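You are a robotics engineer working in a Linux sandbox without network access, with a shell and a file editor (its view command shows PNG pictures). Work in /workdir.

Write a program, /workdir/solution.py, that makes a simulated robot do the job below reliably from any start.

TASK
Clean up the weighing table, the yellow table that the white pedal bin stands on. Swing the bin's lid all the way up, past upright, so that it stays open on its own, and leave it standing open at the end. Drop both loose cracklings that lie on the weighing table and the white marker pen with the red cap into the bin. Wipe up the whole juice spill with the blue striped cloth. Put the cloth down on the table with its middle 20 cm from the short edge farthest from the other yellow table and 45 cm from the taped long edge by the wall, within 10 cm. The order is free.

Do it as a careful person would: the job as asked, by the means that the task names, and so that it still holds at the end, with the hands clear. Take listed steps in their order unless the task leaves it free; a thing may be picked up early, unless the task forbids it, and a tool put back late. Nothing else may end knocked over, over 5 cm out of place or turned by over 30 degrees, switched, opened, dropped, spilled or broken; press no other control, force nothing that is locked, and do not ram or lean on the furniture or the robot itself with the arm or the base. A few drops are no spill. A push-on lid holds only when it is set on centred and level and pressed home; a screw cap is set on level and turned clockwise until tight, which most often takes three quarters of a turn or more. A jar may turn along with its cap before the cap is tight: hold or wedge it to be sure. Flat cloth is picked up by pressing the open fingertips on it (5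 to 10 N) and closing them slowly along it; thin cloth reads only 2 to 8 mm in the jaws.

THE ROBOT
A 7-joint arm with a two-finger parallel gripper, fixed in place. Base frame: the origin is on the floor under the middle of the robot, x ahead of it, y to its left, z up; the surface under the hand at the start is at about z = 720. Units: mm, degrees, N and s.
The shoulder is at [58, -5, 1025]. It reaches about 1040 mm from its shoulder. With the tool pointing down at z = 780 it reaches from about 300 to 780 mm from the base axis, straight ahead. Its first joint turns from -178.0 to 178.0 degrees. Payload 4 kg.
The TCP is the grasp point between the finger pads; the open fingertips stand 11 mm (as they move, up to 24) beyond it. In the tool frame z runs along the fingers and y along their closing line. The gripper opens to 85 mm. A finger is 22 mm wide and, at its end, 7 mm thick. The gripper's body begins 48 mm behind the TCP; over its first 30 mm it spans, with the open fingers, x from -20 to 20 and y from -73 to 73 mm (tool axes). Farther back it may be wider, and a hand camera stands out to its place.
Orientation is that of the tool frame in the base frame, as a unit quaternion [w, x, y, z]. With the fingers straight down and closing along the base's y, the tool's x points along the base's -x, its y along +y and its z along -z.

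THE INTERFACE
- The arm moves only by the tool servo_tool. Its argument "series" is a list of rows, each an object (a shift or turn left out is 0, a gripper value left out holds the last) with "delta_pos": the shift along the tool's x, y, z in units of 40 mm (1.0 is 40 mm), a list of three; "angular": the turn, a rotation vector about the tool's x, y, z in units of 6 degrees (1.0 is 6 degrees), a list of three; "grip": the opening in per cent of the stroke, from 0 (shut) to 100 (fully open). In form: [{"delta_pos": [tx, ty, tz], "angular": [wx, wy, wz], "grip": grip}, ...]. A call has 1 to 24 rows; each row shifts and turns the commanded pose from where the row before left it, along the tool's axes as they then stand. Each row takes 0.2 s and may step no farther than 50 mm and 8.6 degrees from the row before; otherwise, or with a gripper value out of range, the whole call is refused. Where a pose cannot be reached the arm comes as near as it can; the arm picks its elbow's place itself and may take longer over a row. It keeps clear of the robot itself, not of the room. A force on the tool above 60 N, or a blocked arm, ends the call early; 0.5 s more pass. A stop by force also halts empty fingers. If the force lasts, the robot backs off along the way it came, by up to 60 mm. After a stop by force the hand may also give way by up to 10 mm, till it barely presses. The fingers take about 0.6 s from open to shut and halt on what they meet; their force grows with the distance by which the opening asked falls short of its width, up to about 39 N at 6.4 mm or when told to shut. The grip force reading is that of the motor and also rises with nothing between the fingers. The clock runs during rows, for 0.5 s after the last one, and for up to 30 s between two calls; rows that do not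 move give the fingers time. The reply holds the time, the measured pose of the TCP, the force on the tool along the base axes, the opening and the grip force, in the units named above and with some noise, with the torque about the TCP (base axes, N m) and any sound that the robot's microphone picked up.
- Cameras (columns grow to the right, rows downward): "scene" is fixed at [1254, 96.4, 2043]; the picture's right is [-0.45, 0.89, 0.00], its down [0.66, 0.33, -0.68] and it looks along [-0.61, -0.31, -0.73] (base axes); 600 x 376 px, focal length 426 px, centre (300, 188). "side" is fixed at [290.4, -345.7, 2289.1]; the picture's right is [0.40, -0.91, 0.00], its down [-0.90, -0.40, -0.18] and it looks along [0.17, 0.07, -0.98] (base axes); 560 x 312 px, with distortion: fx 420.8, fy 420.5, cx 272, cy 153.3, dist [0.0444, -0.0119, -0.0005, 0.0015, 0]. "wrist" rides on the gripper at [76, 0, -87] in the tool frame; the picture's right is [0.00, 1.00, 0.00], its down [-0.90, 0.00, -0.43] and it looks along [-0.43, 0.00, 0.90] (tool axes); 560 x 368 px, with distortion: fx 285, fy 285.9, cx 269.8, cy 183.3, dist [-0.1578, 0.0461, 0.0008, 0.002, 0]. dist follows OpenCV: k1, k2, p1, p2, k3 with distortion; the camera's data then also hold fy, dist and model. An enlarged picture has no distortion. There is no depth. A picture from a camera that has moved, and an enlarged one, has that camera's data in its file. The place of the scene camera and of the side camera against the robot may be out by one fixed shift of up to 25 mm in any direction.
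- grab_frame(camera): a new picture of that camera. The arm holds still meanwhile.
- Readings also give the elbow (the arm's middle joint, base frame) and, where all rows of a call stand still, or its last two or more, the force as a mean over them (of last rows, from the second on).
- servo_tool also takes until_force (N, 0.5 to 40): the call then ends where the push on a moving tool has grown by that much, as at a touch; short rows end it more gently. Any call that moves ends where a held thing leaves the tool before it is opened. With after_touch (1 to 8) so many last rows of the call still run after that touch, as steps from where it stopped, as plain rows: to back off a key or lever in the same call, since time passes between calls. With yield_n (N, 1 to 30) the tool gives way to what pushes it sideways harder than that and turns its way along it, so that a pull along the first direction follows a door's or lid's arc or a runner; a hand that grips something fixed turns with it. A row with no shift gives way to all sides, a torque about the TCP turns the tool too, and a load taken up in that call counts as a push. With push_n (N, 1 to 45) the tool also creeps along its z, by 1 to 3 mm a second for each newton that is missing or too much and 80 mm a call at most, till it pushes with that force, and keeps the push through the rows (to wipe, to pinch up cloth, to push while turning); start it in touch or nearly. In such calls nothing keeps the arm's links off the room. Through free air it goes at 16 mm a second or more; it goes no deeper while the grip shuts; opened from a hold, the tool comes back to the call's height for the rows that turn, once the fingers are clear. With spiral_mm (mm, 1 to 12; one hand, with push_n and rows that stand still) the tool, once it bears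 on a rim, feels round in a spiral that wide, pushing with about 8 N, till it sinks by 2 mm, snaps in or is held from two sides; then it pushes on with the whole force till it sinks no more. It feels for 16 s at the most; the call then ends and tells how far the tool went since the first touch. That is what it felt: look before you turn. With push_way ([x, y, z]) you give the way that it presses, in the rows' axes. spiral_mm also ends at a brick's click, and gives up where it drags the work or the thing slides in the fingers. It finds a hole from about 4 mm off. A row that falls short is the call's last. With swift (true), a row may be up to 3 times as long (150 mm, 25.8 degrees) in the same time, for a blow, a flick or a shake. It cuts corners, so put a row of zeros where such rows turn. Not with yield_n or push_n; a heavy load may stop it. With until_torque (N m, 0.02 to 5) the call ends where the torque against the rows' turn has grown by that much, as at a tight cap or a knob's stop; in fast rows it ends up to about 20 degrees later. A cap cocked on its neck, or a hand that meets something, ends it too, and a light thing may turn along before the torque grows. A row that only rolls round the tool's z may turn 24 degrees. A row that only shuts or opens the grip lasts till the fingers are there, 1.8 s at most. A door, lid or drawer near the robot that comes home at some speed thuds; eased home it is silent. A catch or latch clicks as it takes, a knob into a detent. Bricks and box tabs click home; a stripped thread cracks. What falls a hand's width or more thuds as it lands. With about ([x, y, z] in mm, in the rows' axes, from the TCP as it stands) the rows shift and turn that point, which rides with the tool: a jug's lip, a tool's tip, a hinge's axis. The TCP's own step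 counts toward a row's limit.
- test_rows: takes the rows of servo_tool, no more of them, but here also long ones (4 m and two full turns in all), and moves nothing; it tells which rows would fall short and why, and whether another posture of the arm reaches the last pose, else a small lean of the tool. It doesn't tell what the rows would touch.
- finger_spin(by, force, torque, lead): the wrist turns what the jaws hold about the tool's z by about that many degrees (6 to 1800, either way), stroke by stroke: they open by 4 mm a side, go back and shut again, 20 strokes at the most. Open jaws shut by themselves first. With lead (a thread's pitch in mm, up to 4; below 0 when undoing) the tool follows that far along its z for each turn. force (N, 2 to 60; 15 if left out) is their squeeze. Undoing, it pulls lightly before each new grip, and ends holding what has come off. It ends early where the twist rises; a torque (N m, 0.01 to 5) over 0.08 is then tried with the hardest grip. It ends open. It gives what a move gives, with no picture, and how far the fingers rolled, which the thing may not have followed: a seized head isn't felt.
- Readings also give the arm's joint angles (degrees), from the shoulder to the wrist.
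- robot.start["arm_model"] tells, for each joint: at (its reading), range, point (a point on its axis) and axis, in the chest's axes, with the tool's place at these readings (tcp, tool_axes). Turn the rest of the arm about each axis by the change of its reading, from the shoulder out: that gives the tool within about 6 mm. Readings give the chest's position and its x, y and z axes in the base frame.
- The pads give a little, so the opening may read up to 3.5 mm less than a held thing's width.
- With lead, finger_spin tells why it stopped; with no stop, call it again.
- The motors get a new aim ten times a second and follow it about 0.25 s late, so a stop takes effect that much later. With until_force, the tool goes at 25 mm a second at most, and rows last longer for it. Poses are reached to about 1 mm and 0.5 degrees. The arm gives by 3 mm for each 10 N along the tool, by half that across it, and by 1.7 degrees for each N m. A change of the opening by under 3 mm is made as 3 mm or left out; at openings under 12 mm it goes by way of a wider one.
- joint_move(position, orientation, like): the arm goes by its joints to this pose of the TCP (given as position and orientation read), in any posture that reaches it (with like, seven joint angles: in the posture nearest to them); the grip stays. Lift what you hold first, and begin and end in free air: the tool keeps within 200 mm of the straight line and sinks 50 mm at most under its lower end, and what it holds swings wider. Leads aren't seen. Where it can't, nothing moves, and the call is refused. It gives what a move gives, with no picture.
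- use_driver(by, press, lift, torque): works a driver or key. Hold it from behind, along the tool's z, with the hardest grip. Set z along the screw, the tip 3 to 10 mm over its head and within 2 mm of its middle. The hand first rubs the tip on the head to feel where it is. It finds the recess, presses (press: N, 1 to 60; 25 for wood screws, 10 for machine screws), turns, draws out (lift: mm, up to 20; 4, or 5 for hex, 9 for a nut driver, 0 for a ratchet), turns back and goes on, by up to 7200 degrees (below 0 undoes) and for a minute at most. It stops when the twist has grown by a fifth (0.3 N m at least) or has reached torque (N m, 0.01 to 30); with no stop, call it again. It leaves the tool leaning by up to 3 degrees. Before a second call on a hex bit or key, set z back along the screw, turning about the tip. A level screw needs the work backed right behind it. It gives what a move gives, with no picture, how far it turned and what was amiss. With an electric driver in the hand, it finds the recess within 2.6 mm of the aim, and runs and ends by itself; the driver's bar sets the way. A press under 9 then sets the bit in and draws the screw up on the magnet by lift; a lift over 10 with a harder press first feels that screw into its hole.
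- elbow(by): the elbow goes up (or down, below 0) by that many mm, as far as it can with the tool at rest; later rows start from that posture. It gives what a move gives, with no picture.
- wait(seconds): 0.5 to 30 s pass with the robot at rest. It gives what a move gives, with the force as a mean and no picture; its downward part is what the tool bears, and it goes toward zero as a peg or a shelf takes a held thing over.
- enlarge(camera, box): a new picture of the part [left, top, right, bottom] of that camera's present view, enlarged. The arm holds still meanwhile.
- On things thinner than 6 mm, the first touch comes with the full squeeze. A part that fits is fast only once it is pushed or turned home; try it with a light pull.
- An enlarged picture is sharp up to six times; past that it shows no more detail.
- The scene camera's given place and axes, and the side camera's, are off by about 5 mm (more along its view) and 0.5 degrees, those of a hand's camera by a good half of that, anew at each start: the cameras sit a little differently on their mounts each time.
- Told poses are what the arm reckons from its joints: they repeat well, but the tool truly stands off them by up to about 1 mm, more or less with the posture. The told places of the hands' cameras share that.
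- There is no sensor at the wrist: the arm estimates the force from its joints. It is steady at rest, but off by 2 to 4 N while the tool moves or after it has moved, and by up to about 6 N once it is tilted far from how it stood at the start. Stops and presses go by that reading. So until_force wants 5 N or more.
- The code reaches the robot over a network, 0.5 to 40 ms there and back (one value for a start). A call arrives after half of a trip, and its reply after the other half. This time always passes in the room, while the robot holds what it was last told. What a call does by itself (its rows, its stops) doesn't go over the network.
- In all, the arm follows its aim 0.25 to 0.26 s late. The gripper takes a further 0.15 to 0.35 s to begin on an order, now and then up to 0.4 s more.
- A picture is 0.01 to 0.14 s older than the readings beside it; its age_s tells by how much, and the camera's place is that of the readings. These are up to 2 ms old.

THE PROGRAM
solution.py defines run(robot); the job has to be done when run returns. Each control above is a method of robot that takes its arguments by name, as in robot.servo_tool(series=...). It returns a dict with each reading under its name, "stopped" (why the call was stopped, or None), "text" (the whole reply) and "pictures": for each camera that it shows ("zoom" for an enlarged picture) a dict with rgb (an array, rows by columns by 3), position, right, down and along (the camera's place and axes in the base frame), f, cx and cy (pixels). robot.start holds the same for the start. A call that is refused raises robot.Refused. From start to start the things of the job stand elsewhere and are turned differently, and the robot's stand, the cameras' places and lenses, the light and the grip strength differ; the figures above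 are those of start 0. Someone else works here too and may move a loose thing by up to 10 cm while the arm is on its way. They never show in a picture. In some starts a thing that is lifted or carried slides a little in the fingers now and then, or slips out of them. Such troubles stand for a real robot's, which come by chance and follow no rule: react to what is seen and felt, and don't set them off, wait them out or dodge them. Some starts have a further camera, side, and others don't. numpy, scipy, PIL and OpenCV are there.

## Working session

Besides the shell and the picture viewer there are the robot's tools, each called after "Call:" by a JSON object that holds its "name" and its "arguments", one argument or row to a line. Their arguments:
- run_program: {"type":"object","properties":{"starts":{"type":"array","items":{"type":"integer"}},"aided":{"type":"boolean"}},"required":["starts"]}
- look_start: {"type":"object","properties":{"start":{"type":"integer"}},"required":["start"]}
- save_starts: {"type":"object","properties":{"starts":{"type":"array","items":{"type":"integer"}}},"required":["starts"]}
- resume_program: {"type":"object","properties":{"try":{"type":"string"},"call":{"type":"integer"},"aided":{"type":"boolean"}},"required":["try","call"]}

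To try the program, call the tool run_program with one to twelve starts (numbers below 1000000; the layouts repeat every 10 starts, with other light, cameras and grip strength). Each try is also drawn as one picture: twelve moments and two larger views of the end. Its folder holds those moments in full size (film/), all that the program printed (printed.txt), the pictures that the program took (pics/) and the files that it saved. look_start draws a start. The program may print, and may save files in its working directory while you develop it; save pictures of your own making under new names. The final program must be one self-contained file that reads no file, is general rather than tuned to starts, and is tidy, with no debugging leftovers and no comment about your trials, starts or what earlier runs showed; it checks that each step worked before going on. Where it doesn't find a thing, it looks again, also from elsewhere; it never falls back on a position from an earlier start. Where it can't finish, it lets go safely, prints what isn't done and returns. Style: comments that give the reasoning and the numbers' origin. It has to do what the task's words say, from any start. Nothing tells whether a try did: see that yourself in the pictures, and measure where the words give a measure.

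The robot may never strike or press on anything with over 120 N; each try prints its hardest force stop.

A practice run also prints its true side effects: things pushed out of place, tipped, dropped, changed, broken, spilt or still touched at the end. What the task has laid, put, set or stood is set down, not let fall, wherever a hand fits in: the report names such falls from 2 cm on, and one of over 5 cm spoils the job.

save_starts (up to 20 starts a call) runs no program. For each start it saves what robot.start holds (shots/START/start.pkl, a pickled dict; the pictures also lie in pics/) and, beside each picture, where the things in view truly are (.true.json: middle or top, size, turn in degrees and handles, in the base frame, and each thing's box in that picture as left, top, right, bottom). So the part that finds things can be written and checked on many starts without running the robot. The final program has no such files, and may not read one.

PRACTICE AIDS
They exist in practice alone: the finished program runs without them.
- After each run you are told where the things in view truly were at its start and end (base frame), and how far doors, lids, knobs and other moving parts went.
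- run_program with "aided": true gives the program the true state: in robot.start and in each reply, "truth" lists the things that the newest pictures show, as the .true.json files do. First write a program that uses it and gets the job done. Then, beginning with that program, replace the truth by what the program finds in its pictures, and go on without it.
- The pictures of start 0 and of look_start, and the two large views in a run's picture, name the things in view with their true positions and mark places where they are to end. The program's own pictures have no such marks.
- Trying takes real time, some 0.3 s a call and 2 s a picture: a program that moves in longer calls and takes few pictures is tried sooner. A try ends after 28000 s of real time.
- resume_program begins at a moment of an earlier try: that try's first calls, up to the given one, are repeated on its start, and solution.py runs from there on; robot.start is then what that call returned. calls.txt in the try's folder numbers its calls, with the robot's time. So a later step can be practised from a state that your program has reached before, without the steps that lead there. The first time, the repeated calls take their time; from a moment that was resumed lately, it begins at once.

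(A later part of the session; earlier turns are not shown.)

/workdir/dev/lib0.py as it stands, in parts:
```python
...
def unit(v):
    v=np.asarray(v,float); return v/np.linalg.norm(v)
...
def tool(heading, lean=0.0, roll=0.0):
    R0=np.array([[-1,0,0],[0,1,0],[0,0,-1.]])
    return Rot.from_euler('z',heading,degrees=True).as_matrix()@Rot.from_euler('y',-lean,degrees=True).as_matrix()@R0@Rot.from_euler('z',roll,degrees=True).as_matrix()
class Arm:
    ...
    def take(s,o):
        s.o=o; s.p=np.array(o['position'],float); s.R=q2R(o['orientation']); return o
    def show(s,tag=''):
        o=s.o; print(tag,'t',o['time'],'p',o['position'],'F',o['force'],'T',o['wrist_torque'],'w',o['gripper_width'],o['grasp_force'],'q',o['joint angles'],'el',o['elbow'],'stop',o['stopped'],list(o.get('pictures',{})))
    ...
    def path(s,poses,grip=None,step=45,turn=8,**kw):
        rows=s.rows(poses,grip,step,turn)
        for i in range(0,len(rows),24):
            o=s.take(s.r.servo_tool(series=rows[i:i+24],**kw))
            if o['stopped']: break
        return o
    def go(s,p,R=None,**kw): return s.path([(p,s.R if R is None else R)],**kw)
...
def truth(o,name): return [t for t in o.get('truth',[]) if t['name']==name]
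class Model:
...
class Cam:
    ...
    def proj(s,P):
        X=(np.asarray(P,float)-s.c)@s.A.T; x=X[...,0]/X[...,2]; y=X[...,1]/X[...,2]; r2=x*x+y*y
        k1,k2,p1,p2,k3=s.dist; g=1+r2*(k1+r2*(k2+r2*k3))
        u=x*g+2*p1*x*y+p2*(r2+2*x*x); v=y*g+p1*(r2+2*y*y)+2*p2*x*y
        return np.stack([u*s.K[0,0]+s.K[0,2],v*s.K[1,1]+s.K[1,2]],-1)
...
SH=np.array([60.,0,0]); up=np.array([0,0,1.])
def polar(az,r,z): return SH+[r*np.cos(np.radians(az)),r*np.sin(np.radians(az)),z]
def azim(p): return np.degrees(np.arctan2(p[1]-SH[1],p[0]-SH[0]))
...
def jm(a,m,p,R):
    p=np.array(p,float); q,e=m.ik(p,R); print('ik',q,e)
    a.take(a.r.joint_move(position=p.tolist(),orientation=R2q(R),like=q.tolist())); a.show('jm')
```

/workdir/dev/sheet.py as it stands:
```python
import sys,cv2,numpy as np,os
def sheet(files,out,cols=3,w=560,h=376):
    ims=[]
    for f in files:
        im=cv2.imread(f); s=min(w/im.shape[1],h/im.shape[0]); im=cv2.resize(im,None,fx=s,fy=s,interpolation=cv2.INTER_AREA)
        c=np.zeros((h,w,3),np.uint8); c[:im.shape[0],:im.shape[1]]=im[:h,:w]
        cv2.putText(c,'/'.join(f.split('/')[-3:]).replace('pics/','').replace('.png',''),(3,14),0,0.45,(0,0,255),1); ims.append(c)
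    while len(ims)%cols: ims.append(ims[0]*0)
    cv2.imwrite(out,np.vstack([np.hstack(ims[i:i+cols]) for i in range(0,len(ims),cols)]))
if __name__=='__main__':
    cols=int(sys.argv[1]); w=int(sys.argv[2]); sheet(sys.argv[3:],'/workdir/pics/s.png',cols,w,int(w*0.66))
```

View /workdir/pics/s.png

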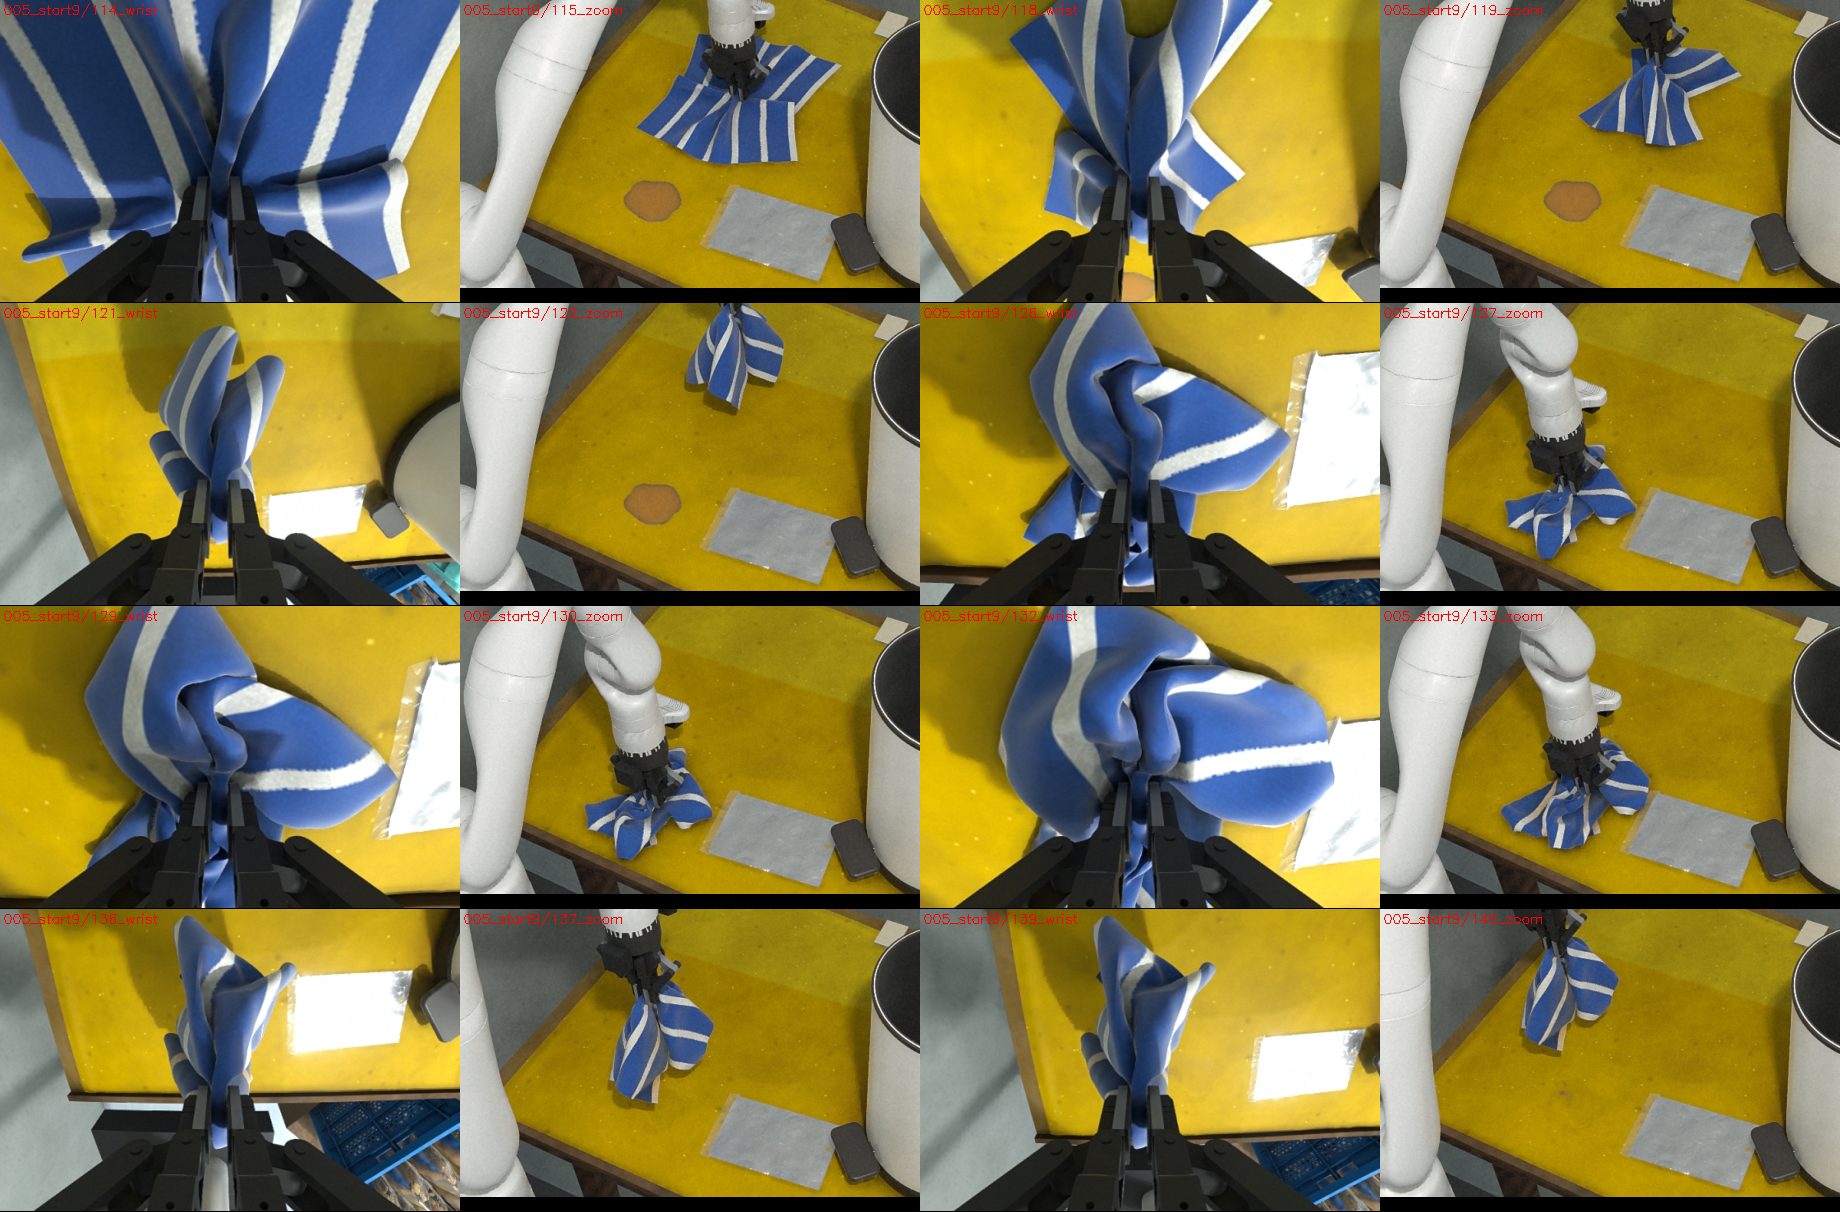

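```bash
cd /workdir; tail -1 runs/005_start9/calls.txt
cat > dev/e5.py <<'E'
def run(robot):
    a=Arm(robot); m=Model(robot.start); a.show()
    s=np.array([352,-29,720.]); R=tool(0,0,180)
    def zoom(cam,P,half):
        c=Cam(robot.grab_frame(camera=cam)['pictures'][cam]); u=c.proj(P); h=half*c.K[0,0]/np.linalg.norm(P-c.c)
        return robot.enlarge(camera=cam,box=[int(u[0]-1.5*h),int(u[1]-h),int(u[0]+1.5*h),int(u[1]+h)])
    def snap(tag):
        a.go([400,130,960],R,step=20)
        a.show(tag); zoom('wrist',s,80); o=zoom('scene',s,80)
        print('   ',[{k:v for k,v in t.items() if k in('name','centre','own_corners','yaw','top_z','lies_open')} for t in o['truth']])
    snap('first')
    a.go(s+up*250,step=20); 
    a.go(s+up*50,step=15); 
    a.go(s+up*20,step=4,until_force=6); a.show('touch')
    for i,x in enumerate(np.arange(-50,51,20)):
        z=a.p[2]; sg=(-1)**i
        a.path([([s[0]+x,s[1]-sg*50,z],R),([s[0]+x,s[1]+sg*50,z],R)],step=12,push_n=8); a.show('wipe')
    a.go(a.p+up*230,step=15); snap('second')
    g=np.array([470,50,720.])
    a.go(g+up*240,step=15); a.go(g+up*45,step=15); a.show()
    a.take(robot.servo_tool(series=[{'grip':g} for g in (20,35,50,65,80)])); a.show()
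    a.go(a.p+up*250,step=15);  robot.grab_frame(camera='wrist'); robot.grab_frame(camera='scene')
E
cat dev/lib0.py dev/e5.py > solution.py
```

```text
115 143.7 s enlarge
```

Call:
{"name": "resume_program", "arguments": {
  "try": "005_start9",
  "call": 115,
  "aided": true
}}

```text
start 9: the program ran to its end; ended at 189 s after 26 calls; force stops 0; side effects: none; picture: runs/006_start9/film.png
truly, at the start (base frame, mm): pedal bin lid middle [499.0, -469.0, 1083.0], turned to -0.0 degrees (shut 0.0, open 94.0); pork crackling middle [285.0, -117.0, 727.0], turned 162.0 degrees; pedal bin middle [500.0, -470.0, 892.0], turned -135.0 degrees; pork crackling middle [275.0, -186.0, 726.0], turned 142.0 degrees; marker pen middle [340.0, 170.0, 729.0], turned -180.0 degrees; dish cloth middle [599.0, -49.0, 721.0], its own corners [[775.0, -185.0, 721.0], [735.0, 116.0, 721.0], [433.0, 81.0, 721.0], [473.0, -219.0, 721.0]], 100% lying open; weighing table top [630.0, -300.0, 720.0], turned 90.0 degrees
truly, at the end (base frame, mm): pedal bin lid middle [605.0, -575.0, 1194.0], turned to 94.0 degrees (shut 0.0, open 94.0); pork crackling middle [550.0, -413.0, 749.0], turned 140.0 degrees; pedal bin middle [500.0, -470.0, 892.0], turned -135.0 degrees; marker pen middle [509.0, -477.0, 753.0], turned 133.0 degrees; dish cloth middle [469.0, 70.0, 738.0], its own corners [[461.0, 81.0, 724.0], [568.0, 28.0, 729.0], [437.0, 144.0, 721.0], [404.0, 1.0, 724.0]], 20% lying open; flat pouch middle [512.0, 0.0, 722.0]
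truly, parts that move: pedal bin lid turns from 0 (shut) to 94 (open) degrees: -0 at the start, -0 to 94 on the way, 94 at the end; pedal turns from 0 (shut) to 6 (open) degrees: -0 at the start, -0 to -0 on the way, -0 at the end
0]], 'lies_open': 0.18}, {'name': 'flat pouch', 'centre': [381.0, -235.0, 722.0], 'top_z': 723.0}]
touch t 153.2 p [352.4, -29.3, 750.1] F [2.0, -1.0, 1.7] T [0.14, 0.4, 0.11] w 8.5 23.0 q [-5.8, 35.0, 0.2, 135.4, -0.9, 9.6, 6.6] el [300.1, -30.0, 1370.1] stop stopped in row 8: the force on the tool changed by as much as was asked; the commanded pose now lies on the row's line, as far along as the tool got []
wipe t 156.7 p [301.1, 19.7, 749.1] F [1.7, -5.0, 8.4] T [0.26, 0.19, -0.04] w 8.5 22.4 q [4.9, 34.2, 0.4, 145.0, -6.5, 0.7, 1.9] el [296.0, 15.0, 1373.2] stop None []
wipe t 159.4 p [322.6, -75.2, 749.0] F [0.6, 4.1, 8.8] T [0.31, 0.28, 0.0] w 8.5 23.6 q [-18.3, 34.7, -1.7, 139.0, 3.3, 6.5, 14.1] el [286.0, -79.8, 1370.8] stop None []
wipe t 162.1 p [342.9, 17.2, 749.2] F [0.8, -4.9, 7.8] T [0.13, -0.02, -0.07] w 8.5 22.9 q [5.3, 34.8, 2.0, 137.4, -4.8, 7.8, 0.9] el [300.0, 17.0, 1369.9] stop None []
wipe t 164.9 p [361.3, -75.3, 749.0] F [0.7, 2.6, 8.3] T [0.33, 0.35, -0.12] w 8.5 22.8 q [-15.5, 35.9, -1.2, 132.2, 1.8, 12.0, 13.0] el [295.9, -71.1, 1366.0] stop None []
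wipe t 167.6 p [382.8, 17.3, 748.9] F [0.2, -5.7, 7.3] T [0.31, 0.04, -0.13] w 8.5 23.1 q [4.8, 36.2, 2.1, 130.1, -3.6, 13.6, 0.2] el [308.9, 16.1, 1364.1] stop None []
wipe t 170.3 p [402.2, -74.3, 749.1] F [0.1, 3.7, 8.1] T [0.25, -0.02, 0.0] w 8.5 22.9 q [-13.8, 37.7, -1.2, 124.8, 0.7, 17.8, 12.4] el [307.8, -67.0, 1358.1] stop None []
second t 176.8 p [399.9, 130.5, 959.1] F [0.4, 0.7, -0.9] T [0.1, -0.01, 0.02] w 8.5 22.9 q [11.1, 14.0, -11.9, 108.0, 3.4, 58.5, -24.3] el [160.0, 14.0, 1433.2] stop None []
    [{'name': 'pedal bin lid', 'centre': [605.0, -575.0, 1194.0]}, {'name': 'pork crackling', 'centre': [550.0, -413.0, 749.0], 'yaw': 140.0}, {'name': 'pedal bin', 'centre': [500.0, -470.0, 892.0], 'yaw': -135.0}, {'name': 'marker pen', 'centre': [509.0, -477.0, 753.0], 'yaw': 133.0}, {'name': 'dish cloth', 'centre': [401.0, 133.0, 863.0], 'top_z': 950.0, 'own_corners': [[437.0, 157.0, 809.0], [476.0, 152.0, 787.0], [360.0, 188.0, 777.0], [356.0, 108.0, 771.0]], 'lies_open': 0.14}, {'name': 'flat pouch', 'centre': [428.0, 93.0, 753.0], 'top_z': 817.0}]
 t 182.1 p [470.3, 50.4, 765.0] F [0.5, -0.7, 0.4] T [0.18, 0.09, 0.01] w 8.5 22.8 q [3.6, 39.3, -4.7, 112.5, 6.6, 28.6, -13.0] el [326.0, 11.1, 1350.9] stop None []
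 t 185.0 p [470.3, 50.2, 765.1] F [0.6, -0.7, 0.2] T [0.2, 0.09, 0.01] w 68.3 0.0 q [3.5, 39.3, -4.8, 112.5, 6.6, 28.6, -12.9] el [326.0, 11.1, 1350.9] stop None []
```

```bash
cd /workdir; python3 dev/sheet.py 3 560 $(ls runs/006_start9/pics/*zoom.png | tail -n 4) $(ls runs/006_start9/pics/*.png | tail -n 2)
```

```text
(no output)
```

View /workdir/pics/s.png

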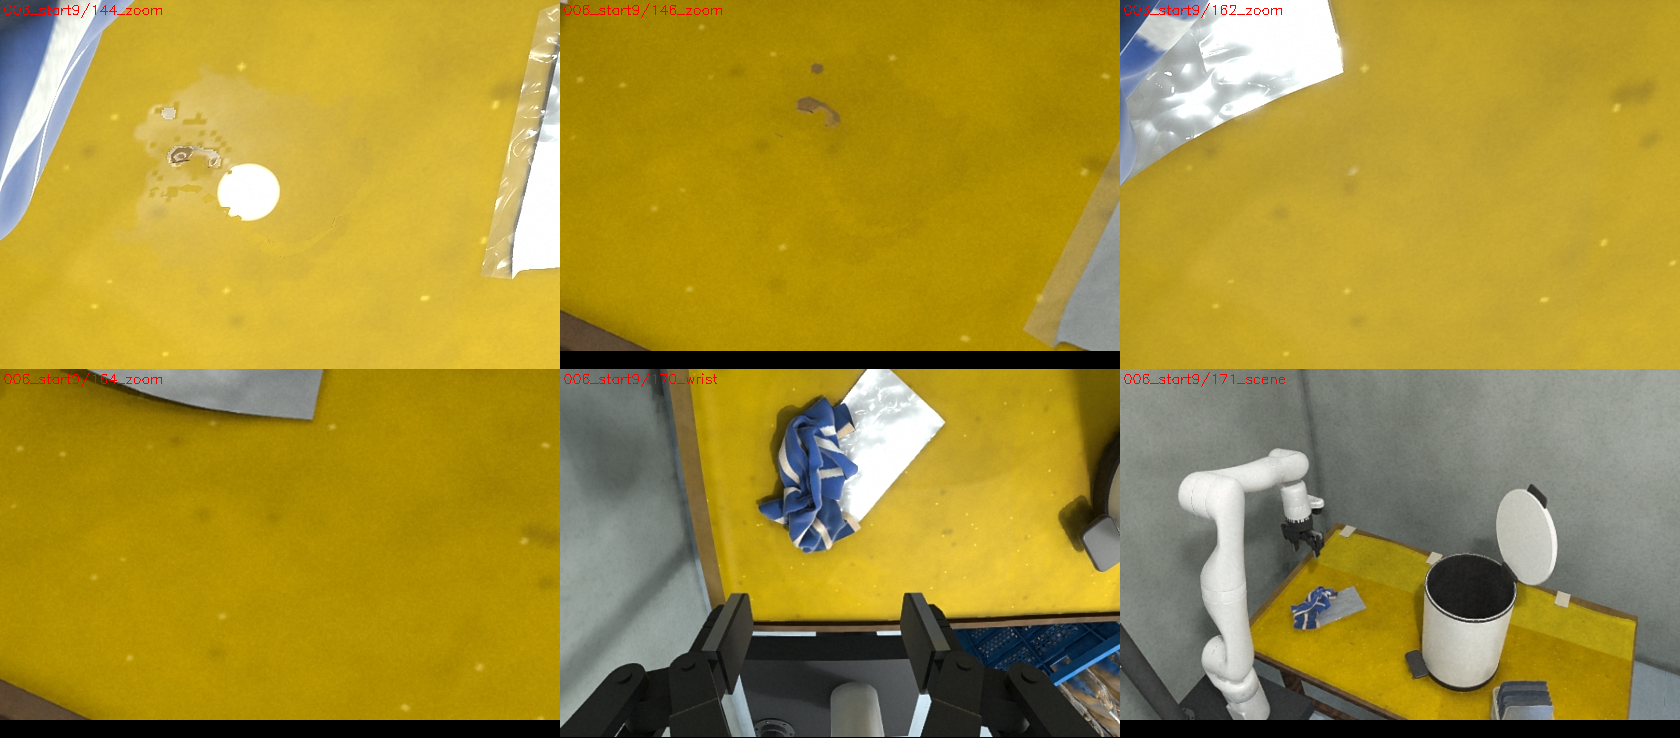

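```bash
cd /workdir; sed -n 86,102p runs/005_start9/calls.txt | tr '\n' ';'
cat > dev/e6.py <<'E'
def run(robot):
    a=Arm(robot); m=Model(robot.start); a.show()
    s=np.array([352,-29,720.]); R=tool(0,0,180)
    sc=Cam(robot.grab_frame(camera='scene')['pictures']['scene'])
    def zoom(cam,P,half):
        c=sc if cam=='scene' else Cam(robot.grab_frame(camera=cam)['pictures'][cam]); u=c.proj(P); h=half*c.K[0,0]/np.linalg.norm(P-c.c)
        return robot.enlarge(camera=cam,box=[int(u[0]-1.5*h),int(u[1]-h),int(u[0]+1.5*h),int(u[1]+h)])
    def snap(tag):
        a.show(tag); robot.grab_frame(camera='wrist'); o=zoom('scene',s+[0,30,0],170)
        print('   ',[{k:v for k,v in t.items() if k in('name','centre','own_corners','yaw','top_z','lies_open')} for t in o['truth'] if t['name'] in('dish cloth','flat pouch')])
    d=np.array([0,-1.,0]); n=np.array([1.,0,0])
    a.go(s-d*200+up*230,step=20)
    a.path([(s-d*200+up*180,R),(s-d*55+up*42,R)],step=15)
    a.go(a.p-up*25,step=4,until_force=6); snap('touch')
    z=a.p[2]; pts=[]
    for i,x in enumerate(np.arange(-40,41,16)):
        sg=(-1)**i; c=s+d*x; c[2]=z
        pts+=[(c-sg*n*42,R),(c+sg*n*42,R)]
    a.path(pts[:6],step=14,push_n=7); snap('half')
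    z=a.p[2]
    a.path([([p[0],p[1],z],R) for p,_ in pts[6:]],step=14,push_n=7); snap('all')
    a.go(a.p+up*60-d*40,step=15); snap('up60')
    a.go(s+up*240-d*170+n*40,step=15); a.show(); zoom('wrist',s,80); zoom('scene',s,80)
E
cat dev/lib0.py dev/e6.py > solution.py
```

```text
86 108.8 s grab_frame;87 110.9 s servo_tool;88 113.1 s joint_move;89 114.4 s servo_tool;90 116.4 s servo_tool;91 121.9 s servo_tool;92 121.9 s grab_frame;93 121.9 s enlarge;94 123.8 s servo_tool;95 123.8 s grab_frame;96 123.8 s enlarge;97 126.1 s servo_tool;98 126.1 s grab_frame;99 126.2 s enlarge;100 129.3 s servo_tool;101 132.4 s servo_tool;102 132.4 s grab_frame;
```

Call:
{"name": "resume_program", "arguments": {
  "try": "005_start9",
  "call": 97,
  "aided": true
}}

```text
start 9: the program ran to its end; ended at 153 s after 20 calls; force stops 0; side effects: dish cloth is still touched; picture: runs/007_start9/film.png
truly, at the start (base frame, mm): pedal bin lid middle [499.0, -469.0, 1083.0], turned to -0.0 degrees (shut 0.0, open 94.0); pork crackling middle [285.0, -117.0, 727.0], turned 162.0 degrees; pedal bin middle [500.0, -470.0, 892.0], turned -135.0 degrees; pork crackling middle [275.0, -186.0, 726.0], turned 142.0 degrees; marker pen middle [340.0, 170.0, 729.0], turned -180.0 degrees; dish cloth middle [599.0, -49.0, 721.0], its own corners [[775.0, -185.0, 721.0], [735.0, 116.0, 721.0], [433.0, 81.0, 721.0], [473.0, -219.0, 721.0]], 100% lying open; weighing table top [630.0, -300.0, 720.0], turned 90.0 degrees
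truly, at the end (base frame, mm): pedal bin lid middle [605.0, -575.0, 1194.0], turned to 94.0 degrees (shut 0.0, open 94.0); pork crackling middle [550.0, -413.0, 749.0], turned 140.0 degrees; pedal bin middle [500.0, -470.0, 892.0], turned -135.0 degrees; marker pen middle [509.0, -477.0, 753.0], turned 133.0 degrees; dish cloth middle [393.0, 145.0, 867.0], its own corners [[431.0, 118.0, 771.0], [426.0, 186.0, 775.0], [333.0, 196.0, 781.0], [335.0, 127.0, 806.0]], 13% lying open; flat pouch middle [381.0, -235.0, 722.0]
truly, parts that move: pedal bin lid turns from 0 (shut) to 94 (open) degrees: -0 at the start, -0 to 94 on the way, 94 at the end; pedal turns from 0 (shut) to 6 (open) degrees: -0 at the start, -0 to -0 on the way, -0 at the end
 t 126.1 p [598.4, -49.8, 969.6] F [0.4, 0.1, -2.4] T [0.06, 0.22, 0.11] w 8.7 23.4 q [-4.9, 35.0, 0.4, 71.8, 0.3, 73.6, 5.1] el [300.2, -26.0, 1370.0] stop None []
touch t 135.9 p [354.1, 25.3, 746.3] F [0.4, -2.0, 1.1] T [0.27, 0.15, -0.03] w 8.7 23.2 q [2.9, 35.8, -2.3, 135.5, 8.7, 8.5, -13.4] el [306.2, 7.1, 1366.2] stop stopped in row 6: the force on the tool changed by as much as was asked; the commanded pose now lies on the row's line, as far along as the tool got []
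    [{'name': 'dish cloth', 'centre': [350.0, 79.0, 730.0], 'top_z': 754.0, 'own_corners': [[375.0, 95.0, 721.0], [387.0, 179.0, 723.0], [262.0, 178.0, 731.0], [292.0, 124.0, 721.0]], 'lies_open': 0.28}, {'name': 'flat pouch', 'centre': [381.0, -235.0, 722.0], 'top_z': 723.0}]
half t 142.1 p [391.4, -20.2, 746.0] F [-4.7, -1.9, 8.6] T [0.51, -0.05, 0.04] w 8.5 23.9 q [-7.5, 37.6, -5.0, 127.7, 10.9, 15.6, -6.7] el [312.9, -39.1, 1358.0] stop None []
    [{'name': 'dish cloth', 'centre': [367.0, 27.0, 729.0], 'top_z': 755.0, 'own_corners': [[416.0, 71.0, 722.0], [382.0, 130.0, 723.0], [237.0, 78.0, 726.0], [284.0, 55.0, 721.0]], 'lies_open': 0.28}, {'name': 'flat pouch', 'centre': [381.0, -235.0, 722.0], 'top_z': 723.0}]
all t 147.5 p [315.4, -69.2, 746.1] F [4.5, -1.6, 6.7] T [0.3, 0.07, 0.06] w 8.5 23.4 q [-16.7, 35.1, -1.4, 141.6, 15.7, 2.5, -0.4] el [290.0, -74.0, 1369.1] stop None []
    [{'name': 'dish cloth', 'centre': [340.0, -16.0, 729.0], 'top_z': 750.0, 'own_corners': [[438.0, 19.0, 724.0], [404.0, 65.0, 723.0], [276.0, 97.0, 725.0], [293.0, 44.0, 721.0]], 'lies_open': 0.28}, {'name': 'flat pouch', 'centre': [381.0, -235.0, 722.0], 'top_z': 723.0}]
up60 t 149.0 p [312.8, -29.1, 802.8] F [1.8, -0.1, -1.2] T [0.13, 0.23, -0.13] w 8.5 22.8 q [-11.9, 22.9, -6.8, 140.4, 10.2, 16.7, -4.3] el [218.9, -39.1, 1412.9] stop None []
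    [{'name': 'dish cloth', 'centre': [339.0, -3.0, 743.0], 'top_z': 794.0, 'own_corners': [[439.0, 15.0, 724.0], [414.0, 70.0, 723.0], [282.0, 104.0, 724.0], [294.0, 45.0, 721.0]], 'lies_open': 0.24}, {'name': 'flat pouch', 'centre': [381.0, -235.0, 722.0], 'top_z': 723.0}]
 t 152.9 p [392.1, 141.8, 961.3] F [1.8, -0.1, -1.4] T [0.09, 0.19, -0.03] w 8.5 23.2 q [11.3, 13.5, -14.5, 108.5, 4.4, 58.4, -27.9] el [156.1, 13.1, 1434.0] stop None []
```

```bash
cd /workdir; python3 dev/sheet.py 4 440 $(ls runs/007_start9/pics/*.png | tail -n 11)
```

```text
(no output)
```

View /workdir/pics/s.png

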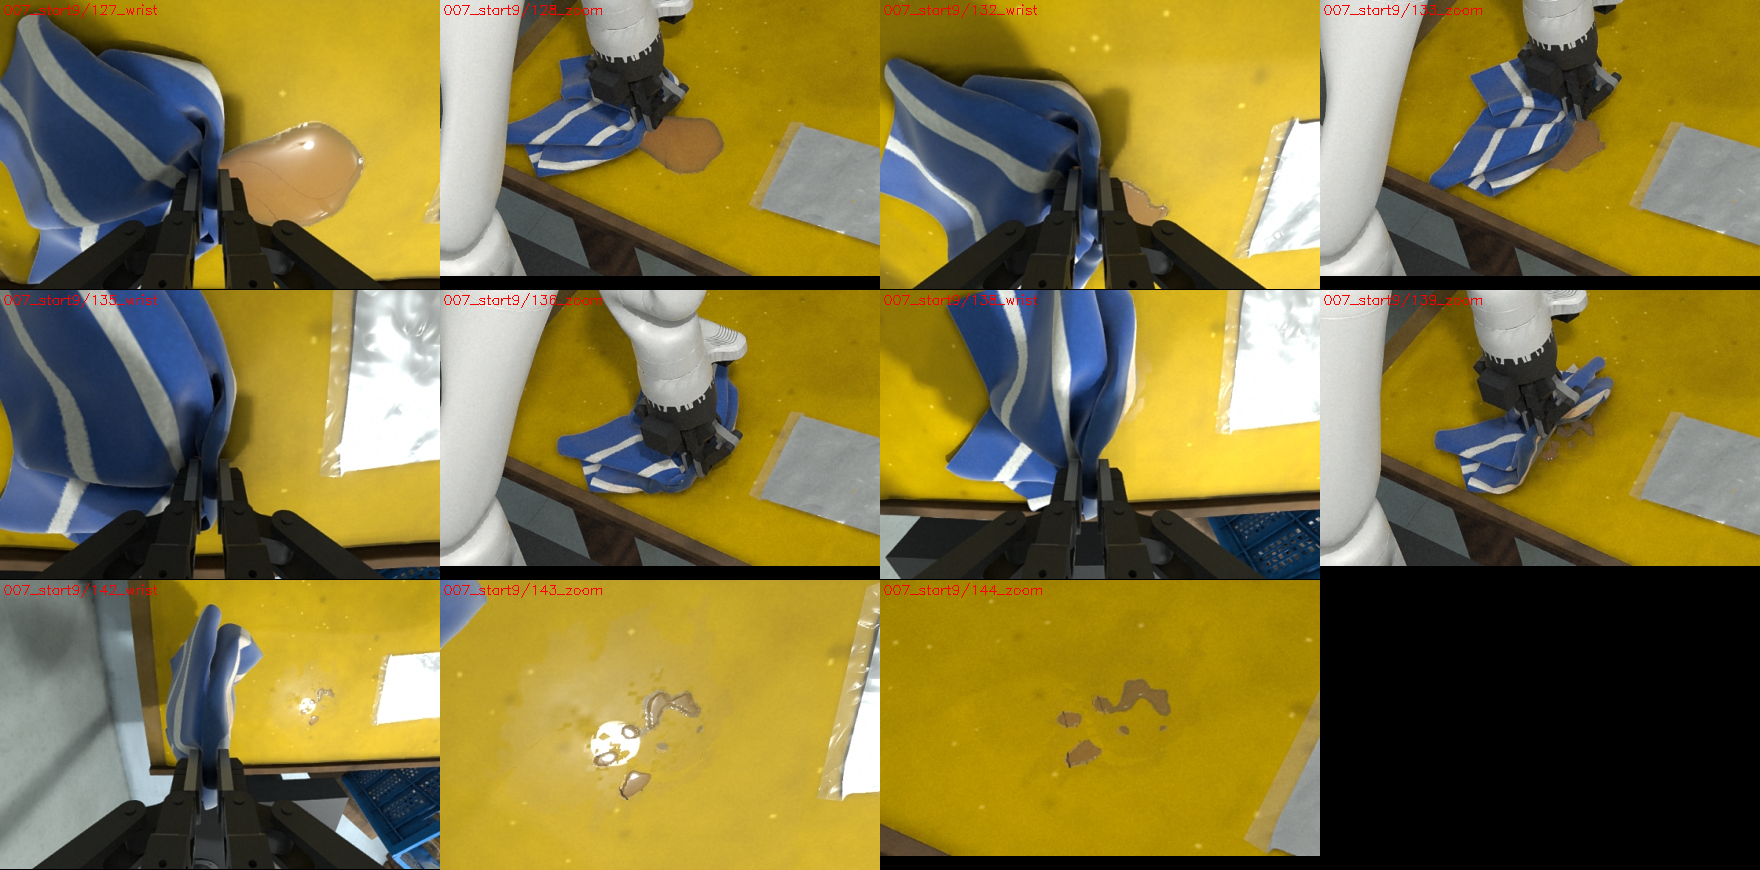

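```bash
cd /workdir; tail -1 runs/007_start9/calls.txt
cat > dev/e7.py <<'E'
def run(robot):
    a=Arm(robot); m=Model(robot.start); a.show()
    s=np.array([352,-29,720.]); R=tool(0,-6,180)
    sc=Cam(robot.grab_frame(camera='scene')['pictures']['scene'])
    def zoom(cam,P,half):
        c=sc if cam=='scene' else Cam(robot.grab_frame(camera=cam)['pictures'][cam]); u=c.proj(P); h=half*c.K[0,0]/np.linalg.norm(P-c.c)
        return robot.enlarge(camera=cam,box=[int(u[0]-1.5*h),int(u[1]-h),int(u[0]+1.5*h),int(u[1]+h)])
    def snap(tag):
        a.show(tag); o=zoom('scene',s+[0,30,0],170)
        print('   ',[{k:v for k,v in t.items() if k in('name','centre','own_corners','yaw','top_z','lies_open')} for t in o['truth'] if t['name'] in('dish cloth','flat pouch')])
    d=np.array([0,-1.,0]); n=np.array([1.,0,0])
    for k in range(2):
        a.path([(s-d*170+up*180+n*20,R),(s-d*45+up*42,R)],step=20)
        a.go(a.p-up*25,step=4,until_force=6); a.show('touch')
        z=a.p[2]; pts=[]
        for i,x in enumerate(np.linspace(-40,55,7)):
            sg=(-1)**(i+k); c=s+d*x; c[2]=z
            pts+=[(c-sg*n*42,R),(c+sg*n*42,R)]
        a.path(pts,step=17,push_n=7); snap('all')
        a.path([(a.p+up*60-d*40,R),(s+up*240-d*170+n*40,R)],step=20); a.show(); zoom('wrist',s,80); zoom('scene',s,80)
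E
cat dev/lib0.py dev/e7.py > solution.py
```

```text
117 152.9 s enlarge
```

Call:
{"name": "resume_program", "arguments": {
  "try": "007_start9",
  "call": 117,
  "aided": true
}}

```text
start 9: the program ran to its end; ended at 190 s after 19 calls; force stops 0; side effects: dish cloth is still touched; picture: runs/008_start9/film.png
truly, at the start (base frame, mm): pedal bin lid middle [499.0, -469.0, 1083.0], turned to -0.0 degrees (shut 0.0, open 94.0); pork crackling middle [285.0, -117.0, 727.0], turned 162.0 degrees; pedal bin middle [500.0, -470.0, 892.0], turned -135.0 degrees; pork crackling middle [275.0, -186.0, 726.0], turned 142.0 degrees; marker pen middle [340.0, 170.0, 729.0], turned -180.0 degrees; dish cloth middle [599.0, -49.0, 721.0], its own corners [[775.0, -185.0, 721.0], [735.0, 116.0, 721.0], [433.0, 81.0, 721.0], [473.0, -219.0, 721.0]], 100% lying open; weighing table top [630.0, -300.0, 720.0], turned 90.0 degrees
truly, at the end (base frame, mm): pedal bin lid middle [605.0, -575.0, 1194.0], turned to 94.0 degrees (shut 0.0, open 94.0); pork crackling middle [550.0, -413.0, 749.0], turned 140.0 degrees; pedal bin middle [500.0, -470.0, 892.0], turned -135.0 degrees; pork crackling middle [491.0, -421.0, 750.0], turned 56.0 degrees; marker pen middle [509.0, -477.0, 753.0], turned 133.0 degrees; dish cloth middle [391.0, 144.0, 866.0], its own corners [[420.0, 129.0, 764.0], [438.0, 152.0, 769.0], [318.0, 204.0, 789.0], [334.0, 125.0, 809.0]], 12% lying open; flat pouch middle [381.0, -235.0, 722.0]
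truly, parts that move: pedal bin lid turns from 0 (shut) to 94 (open) degrees: -0 at the start, -0 to 94 on the way, 94 at the end; pedal turns from 0 (shut) to 6 (open) degrees: -0 at the start, -0 to -0 on the way, -0 at the end
 t 152.9 p [392.1, 141.7, 960.9] F [1.8, -0.1, -1.4] T [0.1, 0.19, -0.03] w 8.5 22.6 q [11.3, 13.5, -14.5, 108.5, 4.4, 58.3, -27.9] el [156.2, 13.0, 1434.0] stop None ['zoom']
touch t 157.8 p [353.6, 16.2, 750.9] F [0.3, -0.6, -0.1] T [0.24, 0.15, -0.08] w 8.5 23.3 q [-2.7, 36.7, -6.9, 129.5, 10.4, 20.2, -13.2] el [310.1, -16.8, 1363.0] stop stopped in row 5: the force on the tool changed by as much as was asked; the commanded pose now lies on the row's line, as far along as the tool got []
all t 167.6 p [389.6, -84.5, 746.4] F [-5.9, -1.5, 10.1] T [0.21, 0.11, -0.12] w 8.5 23.4 q [-18.2, 39.8, -6.9, 120.6, 13.1, 26.5, 0.8] el [313.9, -88.9, 1348.0] stop None []
    [{'name': 'dish cloth', 'centre': [369.0, -29.0, 729.0], 'top_z': 756.0, 'own_corners': [[411.0, 46.0, 721.0], [390.0, 69.0, 722.0], [247.0, 31.0, 728.0], [308.0, 11.0, 721.0]], 'lies_open': 0.27}, {'name': 'flat pouch', 'centre': [381.0, -235.0, 722.0], 'top_z': 723.0}]
 t 171.6 p [393.2, 142.7, 955.8] F [1.7, -0.5, -0.9] T [0.27, 0.36, 0.03] w 8.5 23.5 q [9.1, 17.9, -15.9, 104.0, 3.0, 64.0, -26.2] el [186.9, 14.9, 1426.0] stop None []
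touch t 176.5 p [352.8, 16.6, 747.4] F [0.3, -1.2, 2.1] T [0.27, 0.12, 0.02] w 8.5 22.9 q [-3.1, 37.4, -7.4, 129.4, 11.6, 19.8, -14.2] el [314.0, -19.0, 1358.8] stop stopped in row 6: the force on the tool changed by as much as was asked; the commanded pose now lies on the row's line, as far along as the tool got []
all t 186.3 p [311.2, -84.4, 747.0] F [0.8, 1.7, 2.5] T [0.01, -0.06, 0.03] w 8.5 22.7 q [-19.9, 36.1, -4.2, 135.2, 16.7, 14.9, 0.0] el [290.9, -89.0, 1365.2] stop None []
    [{'name': 'dish cloth', 'centre': [342.0, -30.0, 728.0], 'top_z': 749.0, 'own_corners': [[418.0, 44.0, 725.0], [426.0, 38.0, 724.0], [284.0, 84.0, 728.0], [320.0, 31.0, 721.0]], 'lies_open': 0.27}, {'name': 'flat pouch', 'centre': [381.0, -235.0, 722.0], 'top_z': 723.0}]
 t 190.2 p [392.1, 142.7, 959.6] F [0.8, -0.3, -1.8] T [0.23, 0.18, 0.1] w 8.5 23.0 q [7.7, 17.9, -17.7, 103.5, 3.3, 65.0, -26.3] el [187.2, 10.9, 1426.1] stop None []
```

```bash
cd /workdir; python3 dev/sheet.py 4 440 $(ls runs/008_start9/pics/*.png | tail -n 8)
```

```text
(no output)
```

View /workdir/pics/s.png

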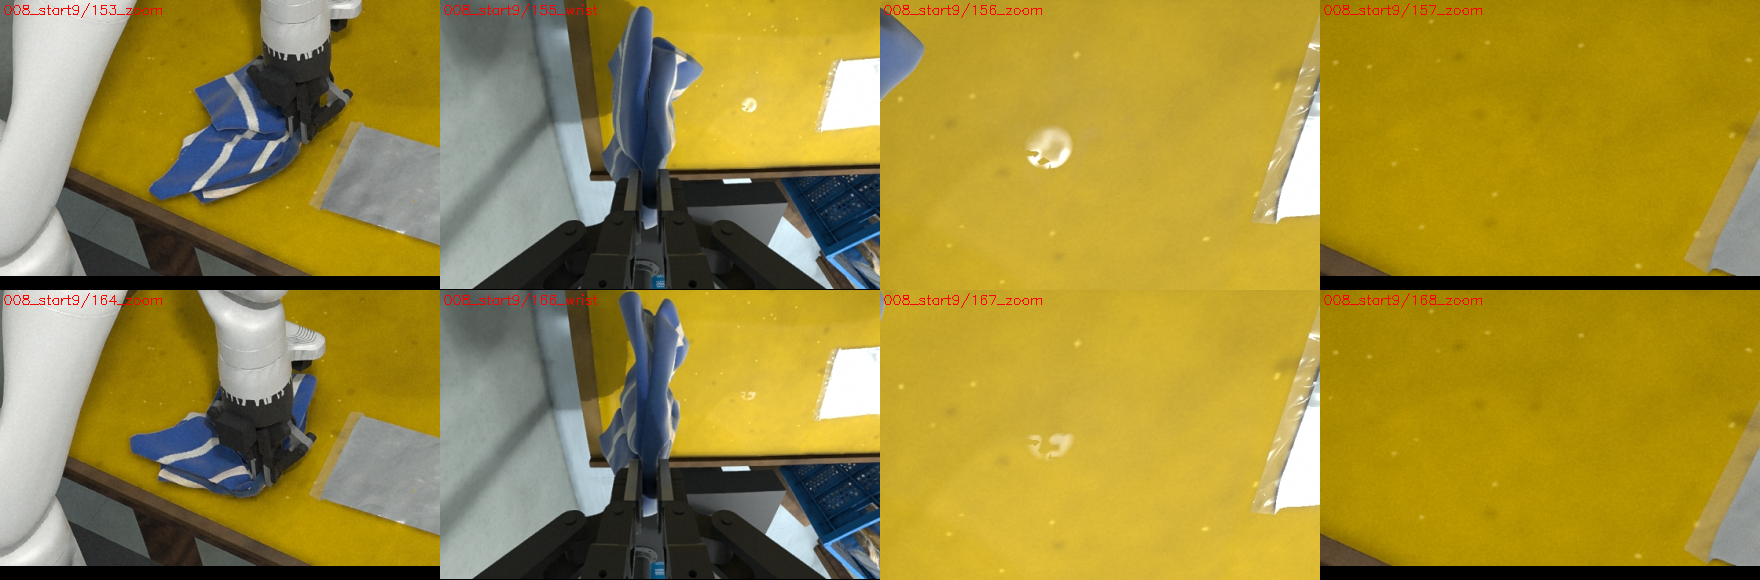

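```bash
cd /workdir; cat > dev/e8.py <<'E'
def run(robot):
    a=Arm(robot); m=Model(robot.start); D={'start':robot.start,'views':[]}
    def grab(tag):
        o=robot.grab_frame(camera='wrist'); D['views'].append((tag,o['pictures']['wrist'],o['truth'],a.p,a.R,a.o['gripper_width'])); return o
    lid=truth(robot.start,'pedal bin lid')[0]
    h=np.array(lid['handles'][0]); pv=np.array(lid['pivot'])
    f=unit((pv-h)*[1,1,0]); hd=np.degrees(np.arctan2(f[1],f[0]))
    az0=hd+45
    for daz,r,z,lean in [(20,400,1280,15),(10,450,1330,40),(-30,450,1330,40),(-20,400,1280,15),(-55,420,1280,15)]:
        jm(a,m,polar(az0+daz,r,z),tool(az0+daz,lean,180)); grab('survey')
    jm(a,m,h+[0,0,210]+f*30,tool(azim(h),33,180)); grab('lid')
    a.go(h+[0,0,90]-f*50,tool(hd,35,180)); grab('tab')
    a.go(polar(az0-10,380,1130),tool(az0-10,10,180)); grab('mid')
    T=robot.grab_frame(camera='scene')
    seen=[]
    for t in truth(D,'x')+[t for v in D['views'][::-1] for t in v[2]]:
        if t['name'] not in('pork crackling','marker pen') or t['size'] in seen: continue
        seen.append(t['size'])
        c=np.array(t['centre']); c[2]=720; r=np.linalg.norm((c-SH)[:2])
        R=tool(azim(c),-np.degrees(np.arcsin(max(0,325-r)/330)),180)
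        a.go(c-R[:,2]*24+up*130,R); a.show(); grab(t['name'])
    pickle.dump(D,open('data.pkl','wb'))
E
sed -i 's/; print(.ik.,q,e)//; s/; a.show(.jm.)//' dev/lib0.py
cat dev/lib0.py dev/e8.py | sed 's/a.show(); grab(t/grab(t/' > solution.py
```

```text
(no output)
```

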